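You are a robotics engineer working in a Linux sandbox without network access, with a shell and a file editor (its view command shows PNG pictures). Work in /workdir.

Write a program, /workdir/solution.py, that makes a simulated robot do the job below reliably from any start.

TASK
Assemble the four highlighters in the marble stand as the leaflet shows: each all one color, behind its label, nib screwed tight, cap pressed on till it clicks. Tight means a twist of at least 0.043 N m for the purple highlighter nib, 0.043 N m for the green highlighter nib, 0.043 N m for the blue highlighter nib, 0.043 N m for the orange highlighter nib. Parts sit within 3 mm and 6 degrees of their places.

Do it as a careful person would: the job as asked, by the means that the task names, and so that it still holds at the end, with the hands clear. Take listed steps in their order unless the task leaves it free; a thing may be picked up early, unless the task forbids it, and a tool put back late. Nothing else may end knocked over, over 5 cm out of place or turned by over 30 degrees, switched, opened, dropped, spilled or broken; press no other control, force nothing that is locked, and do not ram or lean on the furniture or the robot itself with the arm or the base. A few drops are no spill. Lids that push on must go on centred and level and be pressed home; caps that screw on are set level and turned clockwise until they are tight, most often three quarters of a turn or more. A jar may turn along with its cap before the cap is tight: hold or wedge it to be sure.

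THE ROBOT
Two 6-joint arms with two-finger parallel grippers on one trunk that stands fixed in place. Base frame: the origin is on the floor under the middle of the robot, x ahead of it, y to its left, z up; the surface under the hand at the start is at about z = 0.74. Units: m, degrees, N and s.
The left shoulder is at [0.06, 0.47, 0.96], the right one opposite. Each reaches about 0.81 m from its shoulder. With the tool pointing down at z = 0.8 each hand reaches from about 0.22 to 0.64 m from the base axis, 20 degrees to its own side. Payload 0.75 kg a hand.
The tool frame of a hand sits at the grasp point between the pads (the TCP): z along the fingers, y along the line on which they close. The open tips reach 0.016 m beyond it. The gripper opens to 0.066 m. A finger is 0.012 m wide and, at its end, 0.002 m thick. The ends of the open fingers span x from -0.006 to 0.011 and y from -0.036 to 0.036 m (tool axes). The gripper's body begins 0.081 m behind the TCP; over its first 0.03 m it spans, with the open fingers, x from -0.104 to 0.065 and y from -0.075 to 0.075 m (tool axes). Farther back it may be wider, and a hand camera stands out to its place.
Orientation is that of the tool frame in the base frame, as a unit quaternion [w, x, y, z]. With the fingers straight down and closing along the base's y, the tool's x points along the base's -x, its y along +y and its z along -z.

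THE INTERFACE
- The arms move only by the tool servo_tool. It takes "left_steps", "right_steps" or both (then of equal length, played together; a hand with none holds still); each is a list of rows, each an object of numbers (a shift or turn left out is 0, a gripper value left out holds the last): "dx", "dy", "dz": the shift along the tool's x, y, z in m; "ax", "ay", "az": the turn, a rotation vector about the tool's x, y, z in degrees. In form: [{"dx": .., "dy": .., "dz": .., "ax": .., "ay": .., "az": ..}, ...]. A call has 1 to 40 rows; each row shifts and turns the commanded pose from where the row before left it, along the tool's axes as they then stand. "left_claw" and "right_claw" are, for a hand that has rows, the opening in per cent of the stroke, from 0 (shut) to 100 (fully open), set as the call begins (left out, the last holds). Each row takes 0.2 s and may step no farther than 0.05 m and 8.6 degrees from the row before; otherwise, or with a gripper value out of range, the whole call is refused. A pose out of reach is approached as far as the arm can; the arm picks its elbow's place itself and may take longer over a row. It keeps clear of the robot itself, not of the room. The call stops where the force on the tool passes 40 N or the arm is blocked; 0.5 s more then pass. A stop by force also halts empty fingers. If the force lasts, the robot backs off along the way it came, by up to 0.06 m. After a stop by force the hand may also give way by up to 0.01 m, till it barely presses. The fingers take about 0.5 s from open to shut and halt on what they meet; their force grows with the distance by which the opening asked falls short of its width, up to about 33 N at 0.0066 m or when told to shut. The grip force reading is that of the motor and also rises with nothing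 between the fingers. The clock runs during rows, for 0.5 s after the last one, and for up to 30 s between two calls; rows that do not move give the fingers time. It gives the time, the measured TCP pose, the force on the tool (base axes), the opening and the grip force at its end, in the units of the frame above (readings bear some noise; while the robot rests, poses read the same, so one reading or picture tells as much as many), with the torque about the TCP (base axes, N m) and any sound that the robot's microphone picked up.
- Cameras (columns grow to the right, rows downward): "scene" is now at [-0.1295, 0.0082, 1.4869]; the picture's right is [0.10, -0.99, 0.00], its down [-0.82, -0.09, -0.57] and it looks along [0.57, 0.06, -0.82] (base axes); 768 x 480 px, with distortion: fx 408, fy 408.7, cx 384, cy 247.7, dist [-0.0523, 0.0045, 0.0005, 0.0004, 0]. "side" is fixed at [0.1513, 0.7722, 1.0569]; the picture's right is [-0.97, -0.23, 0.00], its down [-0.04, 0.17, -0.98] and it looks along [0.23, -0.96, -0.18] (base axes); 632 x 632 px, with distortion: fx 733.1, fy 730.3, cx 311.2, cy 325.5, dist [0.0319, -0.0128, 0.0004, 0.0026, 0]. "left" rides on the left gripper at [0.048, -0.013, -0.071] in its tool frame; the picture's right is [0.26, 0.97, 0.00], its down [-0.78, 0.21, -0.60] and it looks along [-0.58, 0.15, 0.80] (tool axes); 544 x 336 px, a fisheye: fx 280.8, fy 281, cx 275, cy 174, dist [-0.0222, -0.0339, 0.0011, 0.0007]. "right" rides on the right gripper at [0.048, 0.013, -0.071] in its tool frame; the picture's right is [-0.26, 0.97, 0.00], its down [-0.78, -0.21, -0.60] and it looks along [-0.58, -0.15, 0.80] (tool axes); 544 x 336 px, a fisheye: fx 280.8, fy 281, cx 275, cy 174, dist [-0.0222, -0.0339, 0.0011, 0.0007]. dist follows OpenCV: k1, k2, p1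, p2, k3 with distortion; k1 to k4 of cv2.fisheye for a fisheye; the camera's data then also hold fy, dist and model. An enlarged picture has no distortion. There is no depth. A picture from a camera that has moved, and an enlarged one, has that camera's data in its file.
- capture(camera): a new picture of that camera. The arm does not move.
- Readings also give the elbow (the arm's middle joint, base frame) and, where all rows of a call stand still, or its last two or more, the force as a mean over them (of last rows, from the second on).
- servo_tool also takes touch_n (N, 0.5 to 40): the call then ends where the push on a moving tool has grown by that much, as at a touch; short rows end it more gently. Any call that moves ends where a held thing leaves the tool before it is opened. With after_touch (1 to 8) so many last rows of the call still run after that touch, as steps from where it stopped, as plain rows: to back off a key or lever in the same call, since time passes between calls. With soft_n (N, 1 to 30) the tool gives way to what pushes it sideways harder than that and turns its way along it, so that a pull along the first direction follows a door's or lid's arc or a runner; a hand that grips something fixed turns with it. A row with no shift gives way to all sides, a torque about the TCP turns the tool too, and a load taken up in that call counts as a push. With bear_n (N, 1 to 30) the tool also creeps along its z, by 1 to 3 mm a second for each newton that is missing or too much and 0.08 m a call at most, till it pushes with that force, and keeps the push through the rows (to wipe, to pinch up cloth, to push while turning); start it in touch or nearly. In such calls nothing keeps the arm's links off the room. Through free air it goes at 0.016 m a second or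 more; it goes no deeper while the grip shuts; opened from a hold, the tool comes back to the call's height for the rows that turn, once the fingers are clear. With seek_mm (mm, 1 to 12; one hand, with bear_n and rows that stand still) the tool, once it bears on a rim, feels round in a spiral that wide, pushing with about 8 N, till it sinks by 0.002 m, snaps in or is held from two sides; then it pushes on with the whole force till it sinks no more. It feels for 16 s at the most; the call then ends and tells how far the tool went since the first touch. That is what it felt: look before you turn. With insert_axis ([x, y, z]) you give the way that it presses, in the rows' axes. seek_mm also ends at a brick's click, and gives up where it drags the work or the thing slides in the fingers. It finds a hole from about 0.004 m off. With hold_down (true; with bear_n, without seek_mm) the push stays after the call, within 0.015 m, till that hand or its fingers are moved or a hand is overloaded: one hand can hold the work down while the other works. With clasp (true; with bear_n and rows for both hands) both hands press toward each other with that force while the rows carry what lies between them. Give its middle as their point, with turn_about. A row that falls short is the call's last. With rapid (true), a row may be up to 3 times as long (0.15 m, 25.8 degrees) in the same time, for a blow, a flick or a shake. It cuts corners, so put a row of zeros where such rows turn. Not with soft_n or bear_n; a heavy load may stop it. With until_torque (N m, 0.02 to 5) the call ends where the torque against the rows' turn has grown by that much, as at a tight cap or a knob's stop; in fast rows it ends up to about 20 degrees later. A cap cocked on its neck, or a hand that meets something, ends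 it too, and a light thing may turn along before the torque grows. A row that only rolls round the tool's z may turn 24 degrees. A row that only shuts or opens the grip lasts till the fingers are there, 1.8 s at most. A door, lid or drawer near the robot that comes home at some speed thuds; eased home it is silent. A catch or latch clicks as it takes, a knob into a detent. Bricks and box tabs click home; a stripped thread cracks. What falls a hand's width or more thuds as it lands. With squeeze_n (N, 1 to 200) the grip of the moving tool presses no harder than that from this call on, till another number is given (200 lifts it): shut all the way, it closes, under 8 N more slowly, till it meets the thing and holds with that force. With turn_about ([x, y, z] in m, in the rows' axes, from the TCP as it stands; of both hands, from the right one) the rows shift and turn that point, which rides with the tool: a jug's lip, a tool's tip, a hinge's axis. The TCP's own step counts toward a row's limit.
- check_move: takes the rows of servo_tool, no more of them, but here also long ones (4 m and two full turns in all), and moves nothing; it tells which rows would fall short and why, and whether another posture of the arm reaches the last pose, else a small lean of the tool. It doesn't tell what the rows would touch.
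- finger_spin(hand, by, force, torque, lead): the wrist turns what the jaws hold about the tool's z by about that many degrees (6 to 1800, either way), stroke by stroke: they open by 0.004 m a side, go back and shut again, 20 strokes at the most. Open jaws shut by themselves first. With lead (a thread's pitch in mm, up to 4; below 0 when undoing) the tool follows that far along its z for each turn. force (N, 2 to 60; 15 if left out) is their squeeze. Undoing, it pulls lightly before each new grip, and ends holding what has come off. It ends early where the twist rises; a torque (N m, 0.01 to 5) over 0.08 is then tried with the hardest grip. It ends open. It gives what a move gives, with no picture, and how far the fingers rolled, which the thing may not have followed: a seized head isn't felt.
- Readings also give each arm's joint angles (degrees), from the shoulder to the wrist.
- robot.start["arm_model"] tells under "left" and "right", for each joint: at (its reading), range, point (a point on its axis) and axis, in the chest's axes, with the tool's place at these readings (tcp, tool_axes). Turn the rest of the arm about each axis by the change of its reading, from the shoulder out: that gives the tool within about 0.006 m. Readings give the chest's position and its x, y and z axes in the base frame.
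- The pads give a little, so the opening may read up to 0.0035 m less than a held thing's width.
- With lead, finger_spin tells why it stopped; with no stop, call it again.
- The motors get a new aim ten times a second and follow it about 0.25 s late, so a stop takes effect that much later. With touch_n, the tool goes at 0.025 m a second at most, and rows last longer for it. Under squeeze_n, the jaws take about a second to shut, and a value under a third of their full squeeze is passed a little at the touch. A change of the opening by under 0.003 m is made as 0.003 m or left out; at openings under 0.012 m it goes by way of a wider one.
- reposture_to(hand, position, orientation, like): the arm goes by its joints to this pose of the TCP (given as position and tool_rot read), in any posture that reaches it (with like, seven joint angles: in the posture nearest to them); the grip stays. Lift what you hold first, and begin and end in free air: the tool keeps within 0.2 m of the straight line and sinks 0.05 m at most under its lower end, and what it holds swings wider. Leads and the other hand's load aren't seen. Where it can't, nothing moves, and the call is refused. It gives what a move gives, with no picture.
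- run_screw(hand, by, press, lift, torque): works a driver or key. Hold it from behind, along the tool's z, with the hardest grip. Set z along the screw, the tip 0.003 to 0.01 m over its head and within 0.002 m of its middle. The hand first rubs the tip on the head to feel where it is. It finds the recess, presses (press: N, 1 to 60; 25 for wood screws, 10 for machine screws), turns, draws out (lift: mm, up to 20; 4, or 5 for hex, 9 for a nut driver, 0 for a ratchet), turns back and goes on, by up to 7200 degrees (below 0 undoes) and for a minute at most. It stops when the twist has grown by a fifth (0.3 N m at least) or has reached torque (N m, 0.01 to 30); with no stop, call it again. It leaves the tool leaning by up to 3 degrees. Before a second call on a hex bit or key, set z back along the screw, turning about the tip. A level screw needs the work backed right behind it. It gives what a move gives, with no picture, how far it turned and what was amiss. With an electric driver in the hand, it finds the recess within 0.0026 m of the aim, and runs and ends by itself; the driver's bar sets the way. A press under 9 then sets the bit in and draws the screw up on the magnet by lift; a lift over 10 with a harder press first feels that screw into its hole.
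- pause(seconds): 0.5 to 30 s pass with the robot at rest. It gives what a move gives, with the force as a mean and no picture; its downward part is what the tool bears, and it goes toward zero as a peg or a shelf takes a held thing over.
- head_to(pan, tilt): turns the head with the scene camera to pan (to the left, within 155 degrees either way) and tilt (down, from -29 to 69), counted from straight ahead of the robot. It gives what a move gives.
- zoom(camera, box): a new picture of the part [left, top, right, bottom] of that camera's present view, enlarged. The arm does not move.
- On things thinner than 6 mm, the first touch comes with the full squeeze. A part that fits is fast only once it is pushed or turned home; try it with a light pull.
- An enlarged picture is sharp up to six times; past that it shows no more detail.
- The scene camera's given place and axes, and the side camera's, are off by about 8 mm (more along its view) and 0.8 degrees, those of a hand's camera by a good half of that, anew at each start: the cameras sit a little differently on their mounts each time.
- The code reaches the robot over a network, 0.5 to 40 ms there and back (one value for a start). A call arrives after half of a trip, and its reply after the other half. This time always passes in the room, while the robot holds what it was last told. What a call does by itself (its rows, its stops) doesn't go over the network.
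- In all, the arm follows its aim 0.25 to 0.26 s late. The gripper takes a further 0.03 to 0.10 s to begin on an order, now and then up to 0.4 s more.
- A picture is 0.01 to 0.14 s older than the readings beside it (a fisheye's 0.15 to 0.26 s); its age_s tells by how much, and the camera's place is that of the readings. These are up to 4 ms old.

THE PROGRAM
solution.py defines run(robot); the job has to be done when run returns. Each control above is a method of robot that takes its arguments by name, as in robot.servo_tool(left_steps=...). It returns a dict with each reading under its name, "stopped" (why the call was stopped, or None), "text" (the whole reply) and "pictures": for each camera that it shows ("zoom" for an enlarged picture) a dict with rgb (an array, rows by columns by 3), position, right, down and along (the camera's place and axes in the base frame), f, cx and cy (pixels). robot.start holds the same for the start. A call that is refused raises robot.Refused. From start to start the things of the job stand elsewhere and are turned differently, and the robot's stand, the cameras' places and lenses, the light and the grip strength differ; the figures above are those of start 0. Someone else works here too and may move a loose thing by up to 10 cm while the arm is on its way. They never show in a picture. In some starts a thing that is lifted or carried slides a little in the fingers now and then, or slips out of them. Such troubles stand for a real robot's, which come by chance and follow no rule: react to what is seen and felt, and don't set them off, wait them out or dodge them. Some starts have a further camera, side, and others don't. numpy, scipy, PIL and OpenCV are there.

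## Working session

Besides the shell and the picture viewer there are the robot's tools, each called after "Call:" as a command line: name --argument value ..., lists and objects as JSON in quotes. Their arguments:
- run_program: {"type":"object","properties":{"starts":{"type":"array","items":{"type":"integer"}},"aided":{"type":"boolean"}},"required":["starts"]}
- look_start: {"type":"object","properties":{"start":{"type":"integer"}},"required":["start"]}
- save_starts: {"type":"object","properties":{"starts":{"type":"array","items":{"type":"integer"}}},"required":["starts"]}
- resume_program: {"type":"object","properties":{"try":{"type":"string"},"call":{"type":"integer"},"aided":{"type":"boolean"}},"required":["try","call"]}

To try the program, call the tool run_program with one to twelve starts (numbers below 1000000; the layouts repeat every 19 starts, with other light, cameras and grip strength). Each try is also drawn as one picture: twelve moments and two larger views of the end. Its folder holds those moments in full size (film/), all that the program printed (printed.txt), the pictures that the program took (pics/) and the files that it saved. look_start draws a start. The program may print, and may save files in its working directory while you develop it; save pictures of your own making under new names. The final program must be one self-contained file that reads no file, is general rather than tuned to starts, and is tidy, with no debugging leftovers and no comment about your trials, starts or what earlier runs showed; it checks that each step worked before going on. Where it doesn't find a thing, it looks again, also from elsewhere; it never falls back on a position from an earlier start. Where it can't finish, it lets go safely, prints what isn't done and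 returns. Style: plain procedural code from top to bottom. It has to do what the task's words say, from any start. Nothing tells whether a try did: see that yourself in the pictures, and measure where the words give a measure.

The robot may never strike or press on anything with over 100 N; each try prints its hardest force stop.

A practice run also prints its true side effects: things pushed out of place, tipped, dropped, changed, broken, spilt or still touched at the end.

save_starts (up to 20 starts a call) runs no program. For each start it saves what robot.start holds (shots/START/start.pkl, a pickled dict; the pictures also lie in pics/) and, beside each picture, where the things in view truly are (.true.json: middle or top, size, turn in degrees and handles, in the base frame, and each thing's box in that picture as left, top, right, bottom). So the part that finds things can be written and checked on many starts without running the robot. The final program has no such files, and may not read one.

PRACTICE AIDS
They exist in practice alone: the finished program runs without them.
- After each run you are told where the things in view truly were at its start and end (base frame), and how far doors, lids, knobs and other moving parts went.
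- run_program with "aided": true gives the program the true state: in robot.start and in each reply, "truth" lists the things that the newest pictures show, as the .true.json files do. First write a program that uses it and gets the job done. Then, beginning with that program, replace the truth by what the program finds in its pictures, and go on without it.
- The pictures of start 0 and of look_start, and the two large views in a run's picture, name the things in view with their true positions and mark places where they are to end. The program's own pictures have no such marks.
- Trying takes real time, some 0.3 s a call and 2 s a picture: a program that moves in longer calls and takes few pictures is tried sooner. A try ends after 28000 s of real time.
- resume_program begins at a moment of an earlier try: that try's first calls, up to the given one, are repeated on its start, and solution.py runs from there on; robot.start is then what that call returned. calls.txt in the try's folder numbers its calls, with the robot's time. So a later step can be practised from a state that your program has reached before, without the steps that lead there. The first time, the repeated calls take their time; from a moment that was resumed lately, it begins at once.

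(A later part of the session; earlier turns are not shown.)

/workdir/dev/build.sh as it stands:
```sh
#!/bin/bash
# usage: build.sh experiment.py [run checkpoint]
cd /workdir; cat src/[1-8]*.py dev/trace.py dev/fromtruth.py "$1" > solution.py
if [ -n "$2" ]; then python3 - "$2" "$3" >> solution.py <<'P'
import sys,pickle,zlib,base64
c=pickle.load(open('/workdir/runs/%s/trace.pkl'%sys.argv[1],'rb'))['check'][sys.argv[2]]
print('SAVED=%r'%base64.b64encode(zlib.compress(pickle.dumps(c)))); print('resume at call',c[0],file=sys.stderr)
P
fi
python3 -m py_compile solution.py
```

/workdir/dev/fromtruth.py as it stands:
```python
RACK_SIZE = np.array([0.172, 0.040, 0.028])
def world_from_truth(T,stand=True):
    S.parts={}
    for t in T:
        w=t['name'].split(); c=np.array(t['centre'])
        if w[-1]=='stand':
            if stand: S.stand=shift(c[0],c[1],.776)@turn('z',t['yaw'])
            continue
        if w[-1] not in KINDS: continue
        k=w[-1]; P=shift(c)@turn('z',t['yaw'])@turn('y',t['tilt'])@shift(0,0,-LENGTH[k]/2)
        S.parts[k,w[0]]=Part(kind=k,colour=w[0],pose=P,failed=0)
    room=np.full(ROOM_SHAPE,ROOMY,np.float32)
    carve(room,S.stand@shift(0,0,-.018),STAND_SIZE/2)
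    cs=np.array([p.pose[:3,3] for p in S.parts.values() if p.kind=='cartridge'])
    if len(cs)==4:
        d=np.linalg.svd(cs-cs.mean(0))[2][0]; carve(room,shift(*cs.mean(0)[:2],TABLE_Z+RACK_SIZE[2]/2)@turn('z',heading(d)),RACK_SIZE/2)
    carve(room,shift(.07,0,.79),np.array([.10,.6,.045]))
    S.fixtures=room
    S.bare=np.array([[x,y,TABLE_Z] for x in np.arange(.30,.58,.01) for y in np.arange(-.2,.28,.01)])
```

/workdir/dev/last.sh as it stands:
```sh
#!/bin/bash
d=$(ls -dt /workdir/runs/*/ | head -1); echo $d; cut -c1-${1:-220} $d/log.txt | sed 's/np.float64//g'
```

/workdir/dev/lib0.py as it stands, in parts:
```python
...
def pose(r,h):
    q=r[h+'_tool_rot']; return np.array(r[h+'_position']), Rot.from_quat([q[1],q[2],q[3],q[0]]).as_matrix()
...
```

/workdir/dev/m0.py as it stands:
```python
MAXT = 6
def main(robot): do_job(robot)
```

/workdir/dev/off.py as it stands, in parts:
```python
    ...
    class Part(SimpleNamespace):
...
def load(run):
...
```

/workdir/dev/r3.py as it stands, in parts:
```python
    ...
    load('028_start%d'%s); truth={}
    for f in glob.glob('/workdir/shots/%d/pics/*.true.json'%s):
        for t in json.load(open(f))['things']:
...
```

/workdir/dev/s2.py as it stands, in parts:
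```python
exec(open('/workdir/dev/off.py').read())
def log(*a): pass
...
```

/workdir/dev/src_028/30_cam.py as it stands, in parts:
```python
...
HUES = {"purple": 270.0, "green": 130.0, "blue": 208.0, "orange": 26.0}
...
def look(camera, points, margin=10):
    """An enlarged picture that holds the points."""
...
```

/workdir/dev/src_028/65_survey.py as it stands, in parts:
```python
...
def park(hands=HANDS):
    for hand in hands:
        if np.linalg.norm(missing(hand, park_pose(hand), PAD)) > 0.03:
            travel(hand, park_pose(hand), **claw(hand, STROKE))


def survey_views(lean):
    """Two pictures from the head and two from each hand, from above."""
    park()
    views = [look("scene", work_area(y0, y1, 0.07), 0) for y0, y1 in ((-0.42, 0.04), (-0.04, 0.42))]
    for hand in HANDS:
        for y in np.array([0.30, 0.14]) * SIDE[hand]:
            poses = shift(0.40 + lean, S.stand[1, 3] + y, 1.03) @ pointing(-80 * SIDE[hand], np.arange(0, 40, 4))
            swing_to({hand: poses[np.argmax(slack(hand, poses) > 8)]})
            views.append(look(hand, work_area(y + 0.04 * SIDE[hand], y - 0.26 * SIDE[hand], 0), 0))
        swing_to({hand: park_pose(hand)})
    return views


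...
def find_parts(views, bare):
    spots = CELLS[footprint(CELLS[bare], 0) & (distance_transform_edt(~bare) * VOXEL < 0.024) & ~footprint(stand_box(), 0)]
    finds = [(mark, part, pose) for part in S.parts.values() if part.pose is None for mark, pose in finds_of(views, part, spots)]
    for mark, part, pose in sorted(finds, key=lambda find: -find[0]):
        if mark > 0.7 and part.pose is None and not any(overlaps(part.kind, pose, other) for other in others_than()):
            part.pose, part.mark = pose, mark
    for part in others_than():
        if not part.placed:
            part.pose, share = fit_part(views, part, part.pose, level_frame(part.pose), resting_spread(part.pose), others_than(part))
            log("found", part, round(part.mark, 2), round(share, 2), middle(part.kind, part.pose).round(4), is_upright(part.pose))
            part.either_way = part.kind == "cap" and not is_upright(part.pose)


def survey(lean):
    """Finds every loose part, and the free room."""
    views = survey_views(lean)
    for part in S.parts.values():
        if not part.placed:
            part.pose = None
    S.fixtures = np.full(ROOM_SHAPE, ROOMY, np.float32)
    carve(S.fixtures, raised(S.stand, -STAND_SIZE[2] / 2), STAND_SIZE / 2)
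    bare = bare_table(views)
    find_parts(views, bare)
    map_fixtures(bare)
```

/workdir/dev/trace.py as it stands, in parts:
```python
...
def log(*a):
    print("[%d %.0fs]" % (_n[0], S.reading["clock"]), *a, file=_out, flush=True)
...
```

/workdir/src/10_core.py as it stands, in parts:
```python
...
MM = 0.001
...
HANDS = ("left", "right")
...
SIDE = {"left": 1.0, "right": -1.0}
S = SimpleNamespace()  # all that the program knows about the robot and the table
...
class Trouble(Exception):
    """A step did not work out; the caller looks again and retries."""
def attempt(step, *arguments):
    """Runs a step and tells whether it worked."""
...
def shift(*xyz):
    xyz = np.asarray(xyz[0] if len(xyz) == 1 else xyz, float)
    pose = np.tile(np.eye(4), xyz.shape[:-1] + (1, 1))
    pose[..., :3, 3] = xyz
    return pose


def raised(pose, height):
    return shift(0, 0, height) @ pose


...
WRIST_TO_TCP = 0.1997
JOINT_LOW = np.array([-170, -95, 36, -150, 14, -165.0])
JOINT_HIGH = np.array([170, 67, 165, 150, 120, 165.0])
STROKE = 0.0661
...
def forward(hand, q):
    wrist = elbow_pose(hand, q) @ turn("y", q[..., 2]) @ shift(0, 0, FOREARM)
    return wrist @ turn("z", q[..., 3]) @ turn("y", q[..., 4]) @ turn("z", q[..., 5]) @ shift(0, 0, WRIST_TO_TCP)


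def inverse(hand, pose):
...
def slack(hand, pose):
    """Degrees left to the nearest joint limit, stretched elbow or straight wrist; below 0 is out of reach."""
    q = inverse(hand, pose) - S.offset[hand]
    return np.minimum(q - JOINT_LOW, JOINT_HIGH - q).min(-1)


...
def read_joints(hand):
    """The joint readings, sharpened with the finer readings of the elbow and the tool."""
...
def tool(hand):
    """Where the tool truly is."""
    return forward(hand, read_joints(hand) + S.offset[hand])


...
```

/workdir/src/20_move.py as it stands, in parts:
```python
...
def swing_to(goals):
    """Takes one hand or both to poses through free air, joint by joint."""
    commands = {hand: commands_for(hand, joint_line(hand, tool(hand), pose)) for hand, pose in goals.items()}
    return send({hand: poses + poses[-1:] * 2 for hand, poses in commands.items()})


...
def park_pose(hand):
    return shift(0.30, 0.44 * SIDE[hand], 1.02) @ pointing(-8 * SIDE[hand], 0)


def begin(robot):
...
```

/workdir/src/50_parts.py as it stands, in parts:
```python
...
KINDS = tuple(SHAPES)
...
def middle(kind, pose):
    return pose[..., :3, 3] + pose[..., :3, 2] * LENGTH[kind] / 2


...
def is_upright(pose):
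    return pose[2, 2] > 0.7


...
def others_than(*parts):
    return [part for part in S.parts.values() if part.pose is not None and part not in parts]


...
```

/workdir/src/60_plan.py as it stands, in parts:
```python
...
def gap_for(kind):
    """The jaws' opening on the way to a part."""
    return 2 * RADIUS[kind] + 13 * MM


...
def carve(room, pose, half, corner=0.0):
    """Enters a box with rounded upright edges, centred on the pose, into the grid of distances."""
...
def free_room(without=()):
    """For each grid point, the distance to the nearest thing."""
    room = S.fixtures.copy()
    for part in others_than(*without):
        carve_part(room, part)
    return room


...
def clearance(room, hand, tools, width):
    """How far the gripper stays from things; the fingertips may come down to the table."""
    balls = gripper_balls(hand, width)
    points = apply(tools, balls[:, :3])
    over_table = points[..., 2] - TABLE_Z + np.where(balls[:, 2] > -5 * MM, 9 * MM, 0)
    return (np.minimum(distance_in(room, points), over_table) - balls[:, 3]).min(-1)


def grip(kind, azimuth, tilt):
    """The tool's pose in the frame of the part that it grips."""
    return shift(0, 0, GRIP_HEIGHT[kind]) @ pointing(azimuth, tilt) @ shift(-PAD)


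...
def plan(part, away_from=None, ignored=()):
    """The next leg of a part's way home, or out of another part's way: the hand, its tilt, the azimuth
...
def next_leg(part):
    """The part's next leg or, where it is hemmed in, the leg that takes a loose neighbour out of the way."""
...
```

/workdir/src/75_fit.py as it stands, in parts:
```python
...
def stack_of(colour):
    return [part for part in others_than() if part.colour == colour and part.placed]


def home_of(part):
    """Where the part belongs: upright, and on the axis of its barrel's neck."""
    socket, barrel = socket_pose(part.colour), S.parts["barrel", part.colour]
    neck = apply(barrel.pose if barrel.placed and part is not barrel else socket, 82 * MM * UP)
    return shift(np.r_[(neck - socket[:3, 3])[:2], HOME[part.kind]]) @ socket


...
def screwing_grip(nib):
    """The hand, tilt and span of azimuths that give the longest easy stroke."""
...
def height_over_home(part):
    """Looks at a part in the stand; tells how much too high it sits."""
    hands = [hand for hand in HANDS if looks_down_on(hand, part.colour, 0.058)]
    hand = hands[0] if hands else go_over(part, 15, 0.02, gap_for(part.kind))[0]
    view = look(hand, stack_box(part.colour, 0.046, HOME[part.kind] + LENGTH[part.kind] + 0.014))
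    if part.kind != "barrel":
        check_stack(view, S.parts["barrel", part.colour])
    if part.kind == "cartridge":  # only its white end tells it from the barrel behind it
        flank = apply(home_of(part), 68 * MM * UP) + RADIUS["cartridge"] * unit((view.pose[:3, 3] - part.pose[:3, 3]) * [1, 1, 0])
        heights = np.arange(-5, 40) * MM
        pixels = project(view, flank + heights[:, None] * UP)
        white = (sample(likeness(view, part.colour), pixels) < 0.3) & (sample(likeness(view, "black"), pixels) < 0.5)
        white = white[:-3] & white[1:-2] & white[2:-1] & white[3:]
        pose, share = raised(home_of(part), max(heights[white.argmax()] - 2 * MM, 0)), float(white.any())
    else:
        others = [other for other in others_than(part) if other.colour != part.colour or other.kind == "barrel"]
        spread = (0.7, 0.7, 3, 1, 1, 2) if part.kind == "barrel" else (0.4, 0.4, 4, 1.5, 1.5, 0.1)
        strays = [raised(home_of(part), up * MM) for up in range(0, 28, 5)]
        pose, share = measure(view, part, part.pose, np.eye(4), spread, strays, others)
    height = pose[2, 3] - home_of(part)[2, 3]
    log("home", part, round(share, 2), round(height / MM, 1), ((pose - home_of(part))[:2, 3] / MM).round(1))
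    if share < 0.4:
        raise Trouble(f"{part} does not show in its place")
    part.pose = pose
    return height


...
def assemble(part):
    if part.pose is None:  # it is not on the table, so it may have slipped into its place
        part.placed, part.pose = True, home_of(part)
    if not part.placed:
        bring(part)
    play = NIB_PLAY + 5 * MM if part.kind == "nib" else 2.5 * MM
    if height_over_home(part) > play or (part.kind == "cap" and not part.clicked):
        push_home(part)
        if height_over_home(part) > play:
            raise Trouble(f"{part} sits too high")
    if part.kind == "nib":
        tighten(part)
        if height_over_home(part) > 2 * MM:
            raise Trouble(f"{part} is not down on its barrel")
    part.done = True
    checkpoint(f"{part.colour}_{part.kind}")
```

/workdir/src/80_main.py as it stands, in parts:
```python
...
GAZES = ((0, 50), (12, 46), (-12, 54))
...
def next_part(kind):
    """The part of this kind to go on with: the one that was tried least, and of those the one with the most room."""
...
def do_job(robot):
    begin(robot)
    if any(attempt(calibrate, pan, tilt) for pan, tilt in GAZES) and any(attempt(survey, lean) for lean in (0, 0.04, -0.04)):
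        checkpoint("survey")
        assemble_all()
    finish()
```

```bash
cd /workdir; python3 - <<'P'
def sub(f,a,b,c=1):
    s=open('src/'+f).read(); assert a in s,(f,a); open('src/'+f,'w').write(s.replace(a,b,c))
sub('65_survey.py','''    park()
    views = [look("scene"''','''    views = [look("scene"''')
sub('65_survey.py','''    views = survey_views(lean)
''','''    park()
    attempt(follow_stand)
    views = survey_views(lean)
''')
sub('65_survey.py','''        if mark > 0.7 and part.pose is None''','''        least = 1.0 if part.attempts % 2 else 0.7  # a faint find may be something else of that colour
        if mark > least and part.pose is None''')
sub('75_fit.py','''    if share < 0.4:
        raise Trouble(f"{part} does not show in its place")''','''    if share < 0.4:
        part.placed, part.pose = False, None
        raise Trouble(f"{part} does not show in its place")''')
sub('75_fit.py','''        if height_over_home(part) > play:
            raise''','''        if height_over_home(part) > play:
            part.placed, part.pose = False, None
            raise''')
sub('80_main.py','''    if any(attempt(calibrate, pan, tilt) for pan, tilt in GAZES) and any(attempt(survey, lean) for lean in (0, 0.04, -0.04)):
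''','''    if any(attempt(calibrate, pan, tilt) for pan, tilt in GAZES):
        for lean in (0, 0.04, -0.04):
            if attempt(survey, lean) and len(others_than()) == len(S.parts):
                break
''')
P
cat > dev/p1.py <<'P'
# dry planning of the whole job on true layouts
exec(open('/workdir/dev/off.py').read()); exec(open('/workdir/dev/fromtruth.py').read())
import time
S.offset={h:np.zeros(6) for h in HANDS}; S.labels=list(HUES)
for s in map(int,sys.argv[1:]):
    T={}
    for f in glob.glob('/workdir/shots/%d/pics/*.true.json'%s):
        for t in json.load(open(f))['things']: T[t['name']]=t
    world_from_truth(T.values()); out=[]; t0=time.time()
    x=S.stand[:3,3]; carve(S.fixtures,shift(.72,x[1],.78),np.array([.06,.25,.04]))
    for c in HUES:
        for k in KINDS: S.parts.setdefault((k,c),Part(k,c,attempts=9))
    for kind in KINDS:
        while part:=next_part(kind):
            for i in range(8):
                try: leg=next_leg(part)
                except Trouble as e: out.append('!!'+str(e)); break
                if leg.ease<.5 or leg.part is not part or i>1: out.append('%s%s%s %.2f%s'%('ASIDE ' if leg.part is not part else '',leg.part.colour[0],leg.part.kind[:3],leg.ease,'F' if leg.final else ''))
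                leg.part.pose=leg.pose
                if leg.final: break
            part.pose=home_of(part); part.placed=part.done=True
            if kind=='nib':
                try: g=screwing_grip(part); out+=['screw%s'%str(g[1:])] if g[2]-g[3]<70 or g[1]>25 else []
                except Trouble as e: out.append('!!'+str(e))
    print(s,'%.0fs'%(time.time()-t0),'; '.join(out).replace('np.float64',''),flush=True)
P
python3 dev/p1.py 0 1 2 3 4 5 6 7 8 25 > /tmp/p1a.txt 2>&1 & python3 dev/p1.py 9 10 11 12 13 14 15 16 17 18 > /tmp/p1b.txt 2>&1; wait; cat /tmp/p1a.txt /tmp/p1b.txt
```

```text
0 6s screw((30.0), (97.5), (15.0)); screw((30.0), (180.0), (112.5))
1 7s gnib 0.40; gnib 1.02F
2 8s screw((30.0), (172.5), (82.5))
3 6s screw((30.0), (37.5), (-15.0)); screw((30.0), (142.5), (75.0))
4 11s bbar 0.15F; obar 0.17F; screw((37.5), (75.0), (15.0)); screw((45.0), (142.5), (105.0)); screw((22.5), (67.5), (22.5))
5 7s screw((30.0), (172.5), (75.0)); screw((30.0), (37.5), (7.5))
6 9s screw((30.0), (262.5), (165.0)); bnib 0.05
7 9s bnib 0.33
8 6s screw((30.0), (180.0), (97.5))
25 9s screw((30.0), (262.5), (165.0)); bnib 0.05
9 8s screw((30.0), (180.0), (90.0))
10 7s screw((30.0), (105.0), (7.5)); bnib 0.27
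11 6s screw((30.0), (97.5), (7.5)); screw((37.5), (180.0), (97.5))
12 6s screw((30.0), (150.0), (60.0)); screw((30.0), (45.0), (-7.5))
13 7s ASIDE pcap 1.12; bnib 0.86F
14 6s screw((30.0), (187.5), (82.5))
15 8s screw((30.0), (195.0), (105.0)); gnib 0.02; gnib 0.90F
16 9s screw((30.0), (97.5), (15.0)); screw((30.0), (75.0), (37.5))
17 8s screw((30.0), (202.5), (105.0)); screw((37.5), (112.5), (30.0)); screw((45.0), (105.0), (60.0))
18 7s screw((30.0), (7.5), (-37.5)); screw((30.0), (277.5), (217.5))
```

```bash
cd /workdir; cat > dev/p2.py <<'P'
src=open('/workdir/dev/p1.py').read()
src=src.replace("                leg.part.pose=leg.pose","""                if leg.ease<.45:
                    loose=[o for o in others_than(part) if not o.placed]
                    for nm,l,ig in (('leg',leg,[]),('free',plan(part,ignored=loose),loose)):
                        room=free_room([part]+ig); a=part.pose@grip(kind,l.take,l.tilt); b=l.pose@grip(kind,l.put,l.tilt); room2=free_room([part]+ig+stack_of(part.colour))
                        print(s,part,nm,middle(kind,part.pose).round(3),is_upright(part.pose),l.hand,l.tilt,l.take,l.put,l.final,round(l.ease,2),'take slack %.1f %.1f gap %.1f'%(slack(l.hand,a),slack(l.hand,raised(a,.07)),clearance(room,l.hand,a,gap_for(kind))/MM),'put slack %.1f %.1f gap %.1f'%(slack(l.hand,b),slack(l.hand,raised(b,.07)),clearance(room2,l.hand,b,gap_for(kind))/MM),inverse(l.hand,b if l.final else a).round(0),l.pose[:2,3].round(3))
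                leg.part.pose=leg.pose""")
exec(src)
P
python3 dev/p2.py 4 6 7 10 15 1 | grep -v "^[0-9]* [0-9]*s"
```

```text
4 the blue barrel leg [0.547 0.271 0.783] True left 45.0 180.0 90.0 True 0.15 take slack 20.7 28.0 gap 22.0 put slack 1.8 -0.4 gap 7.6 [-49.  65.  39.  45.  57. -76.] [0.592 0.047]
4 the blue barrel free [0.547 0.271 0.783] True left 52.5 180.0 90.0 True 0.26 take slack 18.2 26.1 gap 22.0 put slack 3.0 8.5 gap 9.3 [-50.  64.  46.  57.  53. -87.] [0.592 0.047]
4 the orange barrel leg [0.3   0.    0.783] True right 52.5 0.0 90.0 True 0.17 take slack 22.2 30.6 gap 15.0 put slack 2.1 6.6 gap 7.6 [ 50.  65.  44. -54.  41.  74.] [ 0.6   -0.004]
4 the orange barrel free [0.3   0.    0.783] True right 60.0 90.0 90.0 True 0.21 take slack 15.0 21.6 gap 22.0 put slack 2.9 10.2 gap 11.7 [ 51.  64.  50. -71.  38.  92.] [ 0.6   -0.004]
6 the blue nib leg [0.595 0.008 0.761] True right 45.0 105.0 150.0 False 0.05 take slack 0.6 8.4 gap 1.4 put slack 20.1 29.1 gap 13.7 [ 44.  66.  48. -20.  23.  27.] [ 0.3  -0.11]
6 the blue nib free [0.595 0.008 0.761] True right 45.0 112.5 150.0 False 0.18 take slack 1.2 9.0 gap 14.0 put slack 19.2 28.2 gap 13.7 [42. 66. 49. -3. 20.  4.] [ 0.3 -0.1]
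7 the blue nib leg [ 0.517 -0.021  0.749] False right -37.5 180.0 315.0 False 0.33 take slack 6.3 15.1 gap 4.2 put slack 21.3 29.8 gap 15.9 [ 56.  61.  66. -72.  42. 105.] [ 0.3  -0.04]
7 the blue nib free [ 0.517 -0.021  0.749] False right -37.5 180.0 330.0 False 0.33 take slack 6.3 15.1 gap 4.2 put slack 20.5 29.0 gap 15.9 [ 56.  61.  66. -72.  42. 105.] [ 0.3  -0.08]
10 the blue nib leg [ 0.548 -0.108  0.749] False right -60.0 180.0 180.0 False 0.27 take slack 2.6 9.3 gap 7.5 put slack 12.1 19.4 gap 8.1 [ 28.  64.  46.  32.  66. -89.] [ 0.359 -0.007]
10 the blue nib free [ 0.548 -0.108  0.749] False right 52.5 0.0 150.0 False 0.22 take slack 2.2 9.5 gap 9.9 put slack 17.0 26.4 gap 13.9 [25. 65. 49. 41. 65. 84.] [ 0.3  -0.12]
15 the green nib leg [ 0.529 -0.108  0.749] False right 75.0 0.0 0.0 False 0.02 take slack 0.1 -1.7 gap 9.8 put slack 29.4 37.8 gap 9.9 [33. 67. 37. 15. 77. 86.] [ 0.356 -0.143]
15 the green nib free [ 0.529 -0.108  0.749] False right 75.0 0.0 0.0 False 0.02 take slack 0.1 -1.7 gap 9.8 put slack 32.1 40.9 gap 9.9 [33. 67. 37. 15. 77. 86.] [ 0.316 -0.143]
1 the green nib leg [ 0.468 -0.046  0.749] False right -105.0 180.0 180.0 False 0.4 take slack 3.6 6.1 gap 9.8 put slack 26.6 35.5 gap 9.9 [40. 63. 44. 16. 72. 89.] [ 0.394 -0.13 ]
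1 the green nib free [ 0.468 -0.046  0.749] False right -105.0 180.0 180.0 False 0.4 take slack 3.6 6.1 gap 9.8 put slack 31.7 41.1 gap 9.9 [40. 63. 44. 16. 72. 89.] [ 0.324 -0.147]
```

```bash
cd /workdir; python3 - <<'P'
import pickle,glob,numpy as np
for f in sorted(glob.glob('runs/*/trace.pkl')):
    try: T=pickle.load(open(f,'rb'))
    except Exception: continue
    q=np.array([[abs(c[3][h+'_joint angles'][i]) if i==3 else c[3][h+'_joint angles'][i] for h in ('left','right') for i in (1,3)] for c in T['calls'] if 'left_joint angles' in c[3]])
    if len(q) and (max(q[:,0].max(),q[:,2].max())>62 or min(q[:,1].min(),q[:,3].min())<42): print(f,q[:,[0,2]].max(0),q[:,[1,3]].min(0))
P
grep -n "check_move" dev/*.py | head -5
```

```text
runs/009_start0/trace.pkl [51.6 50.3] [39.4 39.6]
runs/010_start0/trace.pkl [49.4 46.8] [42.9 41.2]
runs/011_start0/trace.pkl [52.  47.1] [43.3 41.9]
runs/016_start0/trace.pkl [-21.5  55.6] [119.9  40.8]
runs/017_start0/trace.pkl [-21.5  55.4] [119.9  41.6]
runs/018_start0/trace.pkl [-21.5  55.4] [119.9  41.6]
runs/020_start0/trace.pkl [-21.7  66.7] [119.9  11.7]
runs/021_start0/trace.pkl [-21.7  51.3] [119.9  40.7]
runs/024_start28/trace.pkl [41.7 52.7] [43.1 41.7]
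runs/024_start29/trace.pkl [49.9 53.3] [44.6 41.9]
runs/024_start30/trace.pkl [53.5 48. ] [41.6 41.8]
runs/027_start25/trace.pkl [55.4 65.4] [43.6 42.7]
runs/028_start20/trace.pkl [57.9 63.6] [41.3 43. ]
runs/028_start24/trace.pkl [57.1 57.9] [41.9 39.7]
runs/028_start25/trace.pkl [54.8 65.6] [42.4 42.9]
dev/e2.py:9:    r=robot.check_move(right_steps=[dict(dz=0.01)]); log(r['text'])
dev/e2.py:10:    r=robot.check_move(right_steps=[dict(dz=-0.9)]); log(r['text'])
```

```bash
cd /workdir; cat > dev/e11.py <<'P'
def main(robot):
    begin(robot)
    for h in HANDS:
        swing_to({h: park_pose(h)})
        s=SIDE[h]
        q=np.array([60*s,30,45,0,40,0.])
        swing_to({h: forward(h,q)})
        for j2 in (55,62,64,66,67,68,69,70,71,72):
            q[1]=j2
            try:
                swing_to({h: forward(h,q)})
            except Trouble as e: log('trouble',e)
            log(h,j2,inverse(h,S.command[h]).round(1),read_joints(h).round(1),S.reading[h+'_contact_force'],tool(h)[:3,3])
P
dev/build.sh dev/e11.py
```

```text
(no output)
```

Call:
run_program --starts '[25]'

```text
start 25: the program ran to its end; ended at 51 s after 31 calls; force stops 3, the hardest at 48 N; side effects: none; picture: runs/030_start25/film.png
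truly, at the start (base frame, m): marble desk stand middle [0.549, 0.154, 0.758], turned 105.0 degrees; purple highlighter barrel middle [0.375, 0.272, 0.783], turned 101.0 degrees; purple ink cartridge middle [0.401, 0.163, 0.782], turned -91.0 degrees; green highlighter barrel middle [0.373, 0.337, 0.783], turned 97.0 degrees; green ink cartridge middle [0.399, 0.079, 0.782], turned -91.0 degrees; blue highlighter barrel middle [0.597, 0.346, 0.783], turned 166.0 degrees; blue ink cartridge middle [0.402, 0.205, 0.782], turned -91.0 degrees; orange highlighter barrel middle [0.338, 0.203, 0.783], turned -109.0 degrees; orange ink cartridge middle [0.4, 0.121, 0.782], turned -91.0 degrees; purple highlighter nib middle [0.416, -0.038, 0.761], turned -124.0 degrees; purple barrel cap middle [0.617, -0.132, 0.764], turned -118.0 degrees; green highlighter nib middle [0.595, -0.039, 0.761], turned -113.0 degrees; green barrel cap middle [0.52, -0.014, 0.764], turned -115.0 degrees; blue highlighter nib middle [0.595, 0.008, 0.761], turned -72.0 degrees; blue barrel cap middle [0.435, -0.173, 0.764], turned -104.0 degrees; orange highlighter nib middle [0.364, -0.001, 0.749], turned -63.0 degrees
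truly, at the end (base frame, m): marble desk stand middle [0.549, 0.154, 0.758], turned 105.0 degrees; purple highlighter barrel middle [0.375, 0.272, 0.783], turned 101.0 degrees; purple ink cartridge middle [0.401, 0.163, 0.782], turned -91.0 degrees; green highlighter barrel middle [0.373, 0.337, 0.783], turned 97.0 degrees; green ink cartridge middle [0.399, 0.079, 0.782], turned -91.0 degrees; blue highlighter barrel middle [0.597, 0.346, 0.783], turned 166.0 degrees; blue ink cartridge middle [0.402, 0.205, 0.782], turned -91.0 degrees; orange highlighter barrel middle [0.338, 0.203, 0.783], turned -109.0 degrees; orange ink cartridge middle [0.4, 0.121, 0.782], turned -91.0 degrees; purple highlighter nib middle [0.416, -0.038, 0.761], turned -124.0 degrees; purple barrel cap middle [0.617, -0.132, 0.764], turned -118.0 degrees; green highlighter nib middle [0.595, -0.039, 0.761], turned -113.0 degrees; green barrel cap middle [0.52, -0.014, 0.764], turned -115.0 degrees; blue highlighter nib middle [0.595, 0.008, 0.761], turned -72.0 degrees; blue barrel cap middle [0.435, -0.173, 0.764], turned -104.0 degrees; orange highlighter nib middle [0.364, -0.001, 0.749], turned -63.0 degrees
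```

```bash
cd /workdir; cut -c1-200 runs/029_start25/log.txt
```

```text
cut: runs/029_start25/log.txt: No such file or directory
```

```bash
cd /workdir; cut -c1-200 runs/030_start25/log.txt
```

```text
[5 12s] left 55 [59.8 54.7 44.   0.5 40.2 -0.3] [59.8 55.3 44.   0.4 40.5 -0.1] [-4.0, -7.8, 1.6] [0.4139 1.0803 0.8805]
[6 14s] left 62 [60.2 61.4 45.7 -0.2 39.4  0. ] [60.1 62.  45.6 -0.3 39.9  0.3] [-5.1, -9.1, 2.7] [0.402  1.0646 0.7888]
[7 15s] left 64 [59.8 63.4 44.4  0.4 39.9 -0.5] [60.  63.9 45.1  0.4 39.9 -0.3] [-3.4, -4.0, 2.8] [0.4007 1.0616 0.7706]
[8 16s] left 66 [59.8 65.5 44.3 -0.3 40.   0. ] [60.  66.1 44.8 -0.6 40.1  0.5] [-6.8, -10.8, 2.7] [0.3989 1.0539 0.7449]
[9 18s] left 67 [59.9 66.4 45.2  0.6 39.5 -0.7] [60.  66.8 45.7  0.3 39.3 -0.3] [-6.5, -10.1, 3.2] [0.3951 1.0508 0.7321]
[10 19s] left 68 [60.2 67.6 43.8 -0.1 40.6 -0.1] [60.1 67.8 45.1 -0.3 39.9  0.1] [-7.6, -14.8, 4.5] [0.394  1.0484 0.7239]
[11 20s] left 69 [59.8 68.7 43.7  0.6 40.6 -0.4] [60.1 68.5 44.5  0.5 40.1 -0.8] [-8.0, -11.5, 7.3] [0.392  1.0489 0.7194]
[12 22s] left 70 [59.8 70.3 44.8 -0.3 40.2  0.6] [60.4 68.6 45.1 -0.8 38.8 -1.1] [7.1, 17.1, 13.5] [0.3917 1.0497 0.7164]
[14 23s] trouble a pose was out of reach
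[14 23s] left 71 [60.4 67.  45.  -0.7 38.9 -1.4] [60.4 68.4 45.3 -0.8 39.  -1.4] [1.0, -1.0, -0.1] [0.3912 1.0492 0.7169]
[16 25s] trouble a pose was out of reach
[16 25s] left 72 [60.4 67.1 44.9 -0.1 38.6 -2. ] [60.4 68.6 45.3 -0.3 38.6 -2. ] [1.5, 0.6, -1.4] [0.3902 1.0504 0.7158]
[19 37s] right 55 [-59.8  54.8  44.   -0.1  39.7   0.2] [-59.8  55.1  45.   -0.4  39.7   0.4] [-5.9, 9.8, 0.2] [ 0.4133 -1.0797  0.8778]
[20 38s] right 62 [-60.2  61.7  44.6   0.6  40.3  -0.5] [-60.1  61.9  45.1   0.5  40.2  -0.2] [2.1, -3.7, 3.1] [ 0.4039 -1.0655  0.793 ]
[21 40s] right 64 [-59.9  63.8  43.9  -0.2  39.9  -0. ] [-60.   64.1  45.   -0.2  39.9  -0.2] [-7.3, 13.1, 3.1] [ 0.4003 -1.0615  0.7686]
[22 41s] right 66 [-59.8  65.7  43.9   0.3  40.3   0.1] [-60.1  65.4  44.5   0.5  40.3  -0.4] [-10.6, 16.2, 9.2] [ 0.3994 -1.0579  0.7554]
[23 42s] right 67 [-59.7  67.4  45.   -0.5  39.7   0.5] [-60.   65.4  44.8   0.1  39.8  -0.3] [-7.6, 9.0, 22.9] [ 0.3998 -1.0581  0.7545]
[24 44s] right 68 [-59.7  69.9  45.2  -0.6  40.2   0.8] [-59.9  65.4  44.9  -0.5  39.8   0.7] [-11.7, 16.2, 34.1] [ 0.3998 -1.0578  0.7544]
[25 44s] TEXT servo_tool stopped in row 1 (right hand): the force on the tool passed its limit at 40 N (the readings are from after the stop); the commanded pose is now the measured one []
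[26 45s] trouble stopped in row 1 (right hand): the force on the tool passed its limit at 40 N (the readings are from after the stop); the commanded pose is now the measured one
[26 45s] right 69 [-59.9  63.8  44.4  -0.4  39.9   0.6] [-59.9  65.3  44.6  -0.4  40.    0.6] [-2.3, 4.7, 1.8] [ 0.3998 -1.0583  0.7556]
[27 47s] right 70 [-60.1  69.7  45.1   0.2  39.9  -0.1] [-59.9  65.5  44.7  -0.2  39.5   0.6] [-4.6, 11.5, 34.1] [ 0.4004 -1.0588  0.7541]
[28 48s] TEXT servo_tool stopped in row 2 (right hand): the force on the tool passed its limit at 48 N (the readings are from after the stop); the commanded pose is now the measured one []
[29 48s] trouble stopped in row 2 (right hand): the force on the tool passed its limit at 48 N (the readings are from after the stop); the commanded pose is now the measured one
[29 48s] right 71 [-60.   63.8  44.7  -0.1  39.    0.5] [-60.   65.3  45.   -0.2  39.1   0.5] [-2.1, 5.5, 1.2] [ 0.4004 -1.0593  0.7553]
[30 50s] TEXT servo_tool stopped in row 4 (right hand): the force on the tool passed its limit at 46 N (the readings are from after the stop); the commanded pose is now the measured one []
[31 51s] trouble stopped in row 4 (right hand): the force on the tool passed its limit at 46 N (the readings are from after the stop); the commanded pose is now the measured one
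[31 51s] right 72 [-60.   63.9  44.6  -0.   38.8   0.3] [-60.   65.4  45.   -0.1  38.8   0.3] [0.4, -0.5, 3.0] [ 0.4006 -1.06    0.7554]
[31 51s] real time 28
```

```bash
cd /workdir; python3 -c "
import cv2,glob,numpy as np
f=sorted(glob.glob('runs/030_start25/film/*.png')); im=np.hstack([cv2.imread(f[i]) for i in (5,-1)]); print(f[5],f[-1],im.shape); cv2.imwrite('view/a.png',cv2.resize(im,None,fx=1400/im.shape[1],fy=1400/im.shape[1]))"
```

```text
runs/030_start25/film/05_28s.png runs/030_start25/film/11_51s.png (400, 1280, 3)
```

View /workdir/view/a.png

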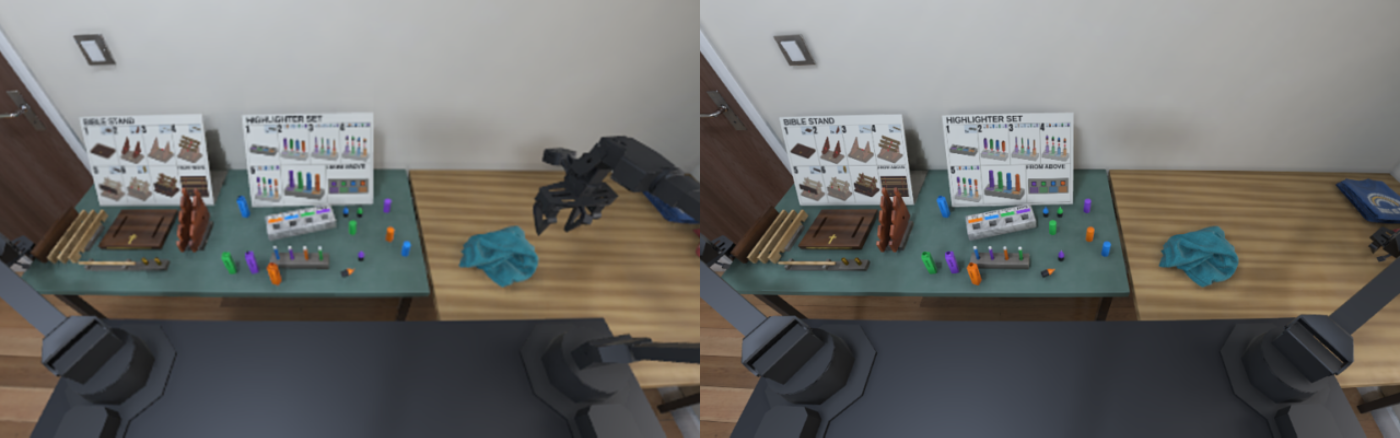

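```bash
cd /workdir; python3 - <<'P'
def sub(f,a,b,c=1):
    s=open('src/'+f).read(); assert a in s,(f,a); open('src/'+f,'w').write(s.replace(a,b,c))
sub('10_core.py','[-170, -95, 36, -150','[-170, -95, 32, -150')
sub('10_core.py','[170, 67, 165,','[170, 68, 165,')
sub('10_core.py','''    return np.minimum(q - JOINT_LOW, JOINT_HIGH - q).min(-1)''','''    return (np.minimum(q - JOINT_LOW, JOINT_HIGH - q) * [1, 2.5, 1, 1, 1, 1]).min(-1)  # the shoulder's degrees go far''')
P
python3 dev/p1.py 0 1 2 3 4 5 6 7 8 25 > /tmp/p1a.txt 2>&1 & python3 dev/p1.py 9 10 11 12 13 14 15 16 17 18 > /tmp/p1b.txt 2>&1; wait; cat /tmp/p1a.txt /tmp/p1b.txt | cut -c1-200; grep -h CHECKPOINT runs/028_start2[04]/log.txt | grep "nib" | tr '\n' ' '
```

```text
0 7s screw((30.0), (105.0), (15.0)); screw((30.0), (180.0), (105.0))
1 8s gnib 1.06F
2 8s screw((30.0), (172.5), (75.0))
3 7s screw((22.5), (52.5), (0.0)); screw((30.0), (150.0), (75.0))
4 10s screw((37.5), (75.0), (15.0)); screw((45.0), (142.5), (97.5)); screw((22.5), (75.0), (22.5))
5 8s screw((30.0), (172.5), (67.5)); screw((30.0), (37.5), (0.0))
6 12s screw((30.0), (270.0), (165.0)); ASIDE gcap 1.11; bnib 1.00F
7 10s bnib 0.37
8 7s screw((30.0), (180.0), (90.0))
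25 11s screw((30.0), (270.0), (165.0)); ASIDE gcap 1.11; bnib 1.00F
9 8s screw((30.0), (180.0), (90.0))
10 7s 
11 6s screw((30.0), (97.5), (0.0)); screw((30.0), (172.5), (105.0))
12 7s screw((30.0), (150.0), (52.5)); screw((30.0), (45.0), (-15.0))
13 9s ASIDE pcap 1.13; bnib 0.88F
14 8s 
15 10s screw((30.0), (195.0), (105.0)); gnib 0.37; gnib 1.03F
16 11s screw((30.0), (105.0), (15.0)); screw((30.0), (75.0), (30.0))
17 8s screw((30.0), (202.5), (97.5)); screw((37.5), (112.5), (30.0)); screw((37.5), (97.5), (67.5))
18 9s screw((30.0), (15.0), (-37.5)); screw((30.0), (285.0), (217.5))
[330 472s] CHECKPOINT purple_nib 330 [415 616s] CHECKPOINT orange_nib 415 [507 790s] CHECKPOINT blue_nib 507 [635 1018s] CHECKPOINT green_nib 635 [376 548s] CHECKPOINT orange_nib 376 [463 706s] CHECKPOINT green_nib 463 [609 919s] CHECKPOINT blue_nib 609 [705 1091s] CHECKPOINT purple_nib 705 
```

```bash
cd /workdir; dev/build.sh dev/m0.py; python3 -m pyflakes solution.py 2>&1 | head; (for i in $(seq 1 100); do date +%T; free -m | sed -n 2p; ps -eo rss,pcpu,args --sort=-rss | head -4 | cut -c1-100; sleep 30; done > /tmp/mon.txt 2>&1 &)
```

```text
python3.13: No module named pyflakes
```

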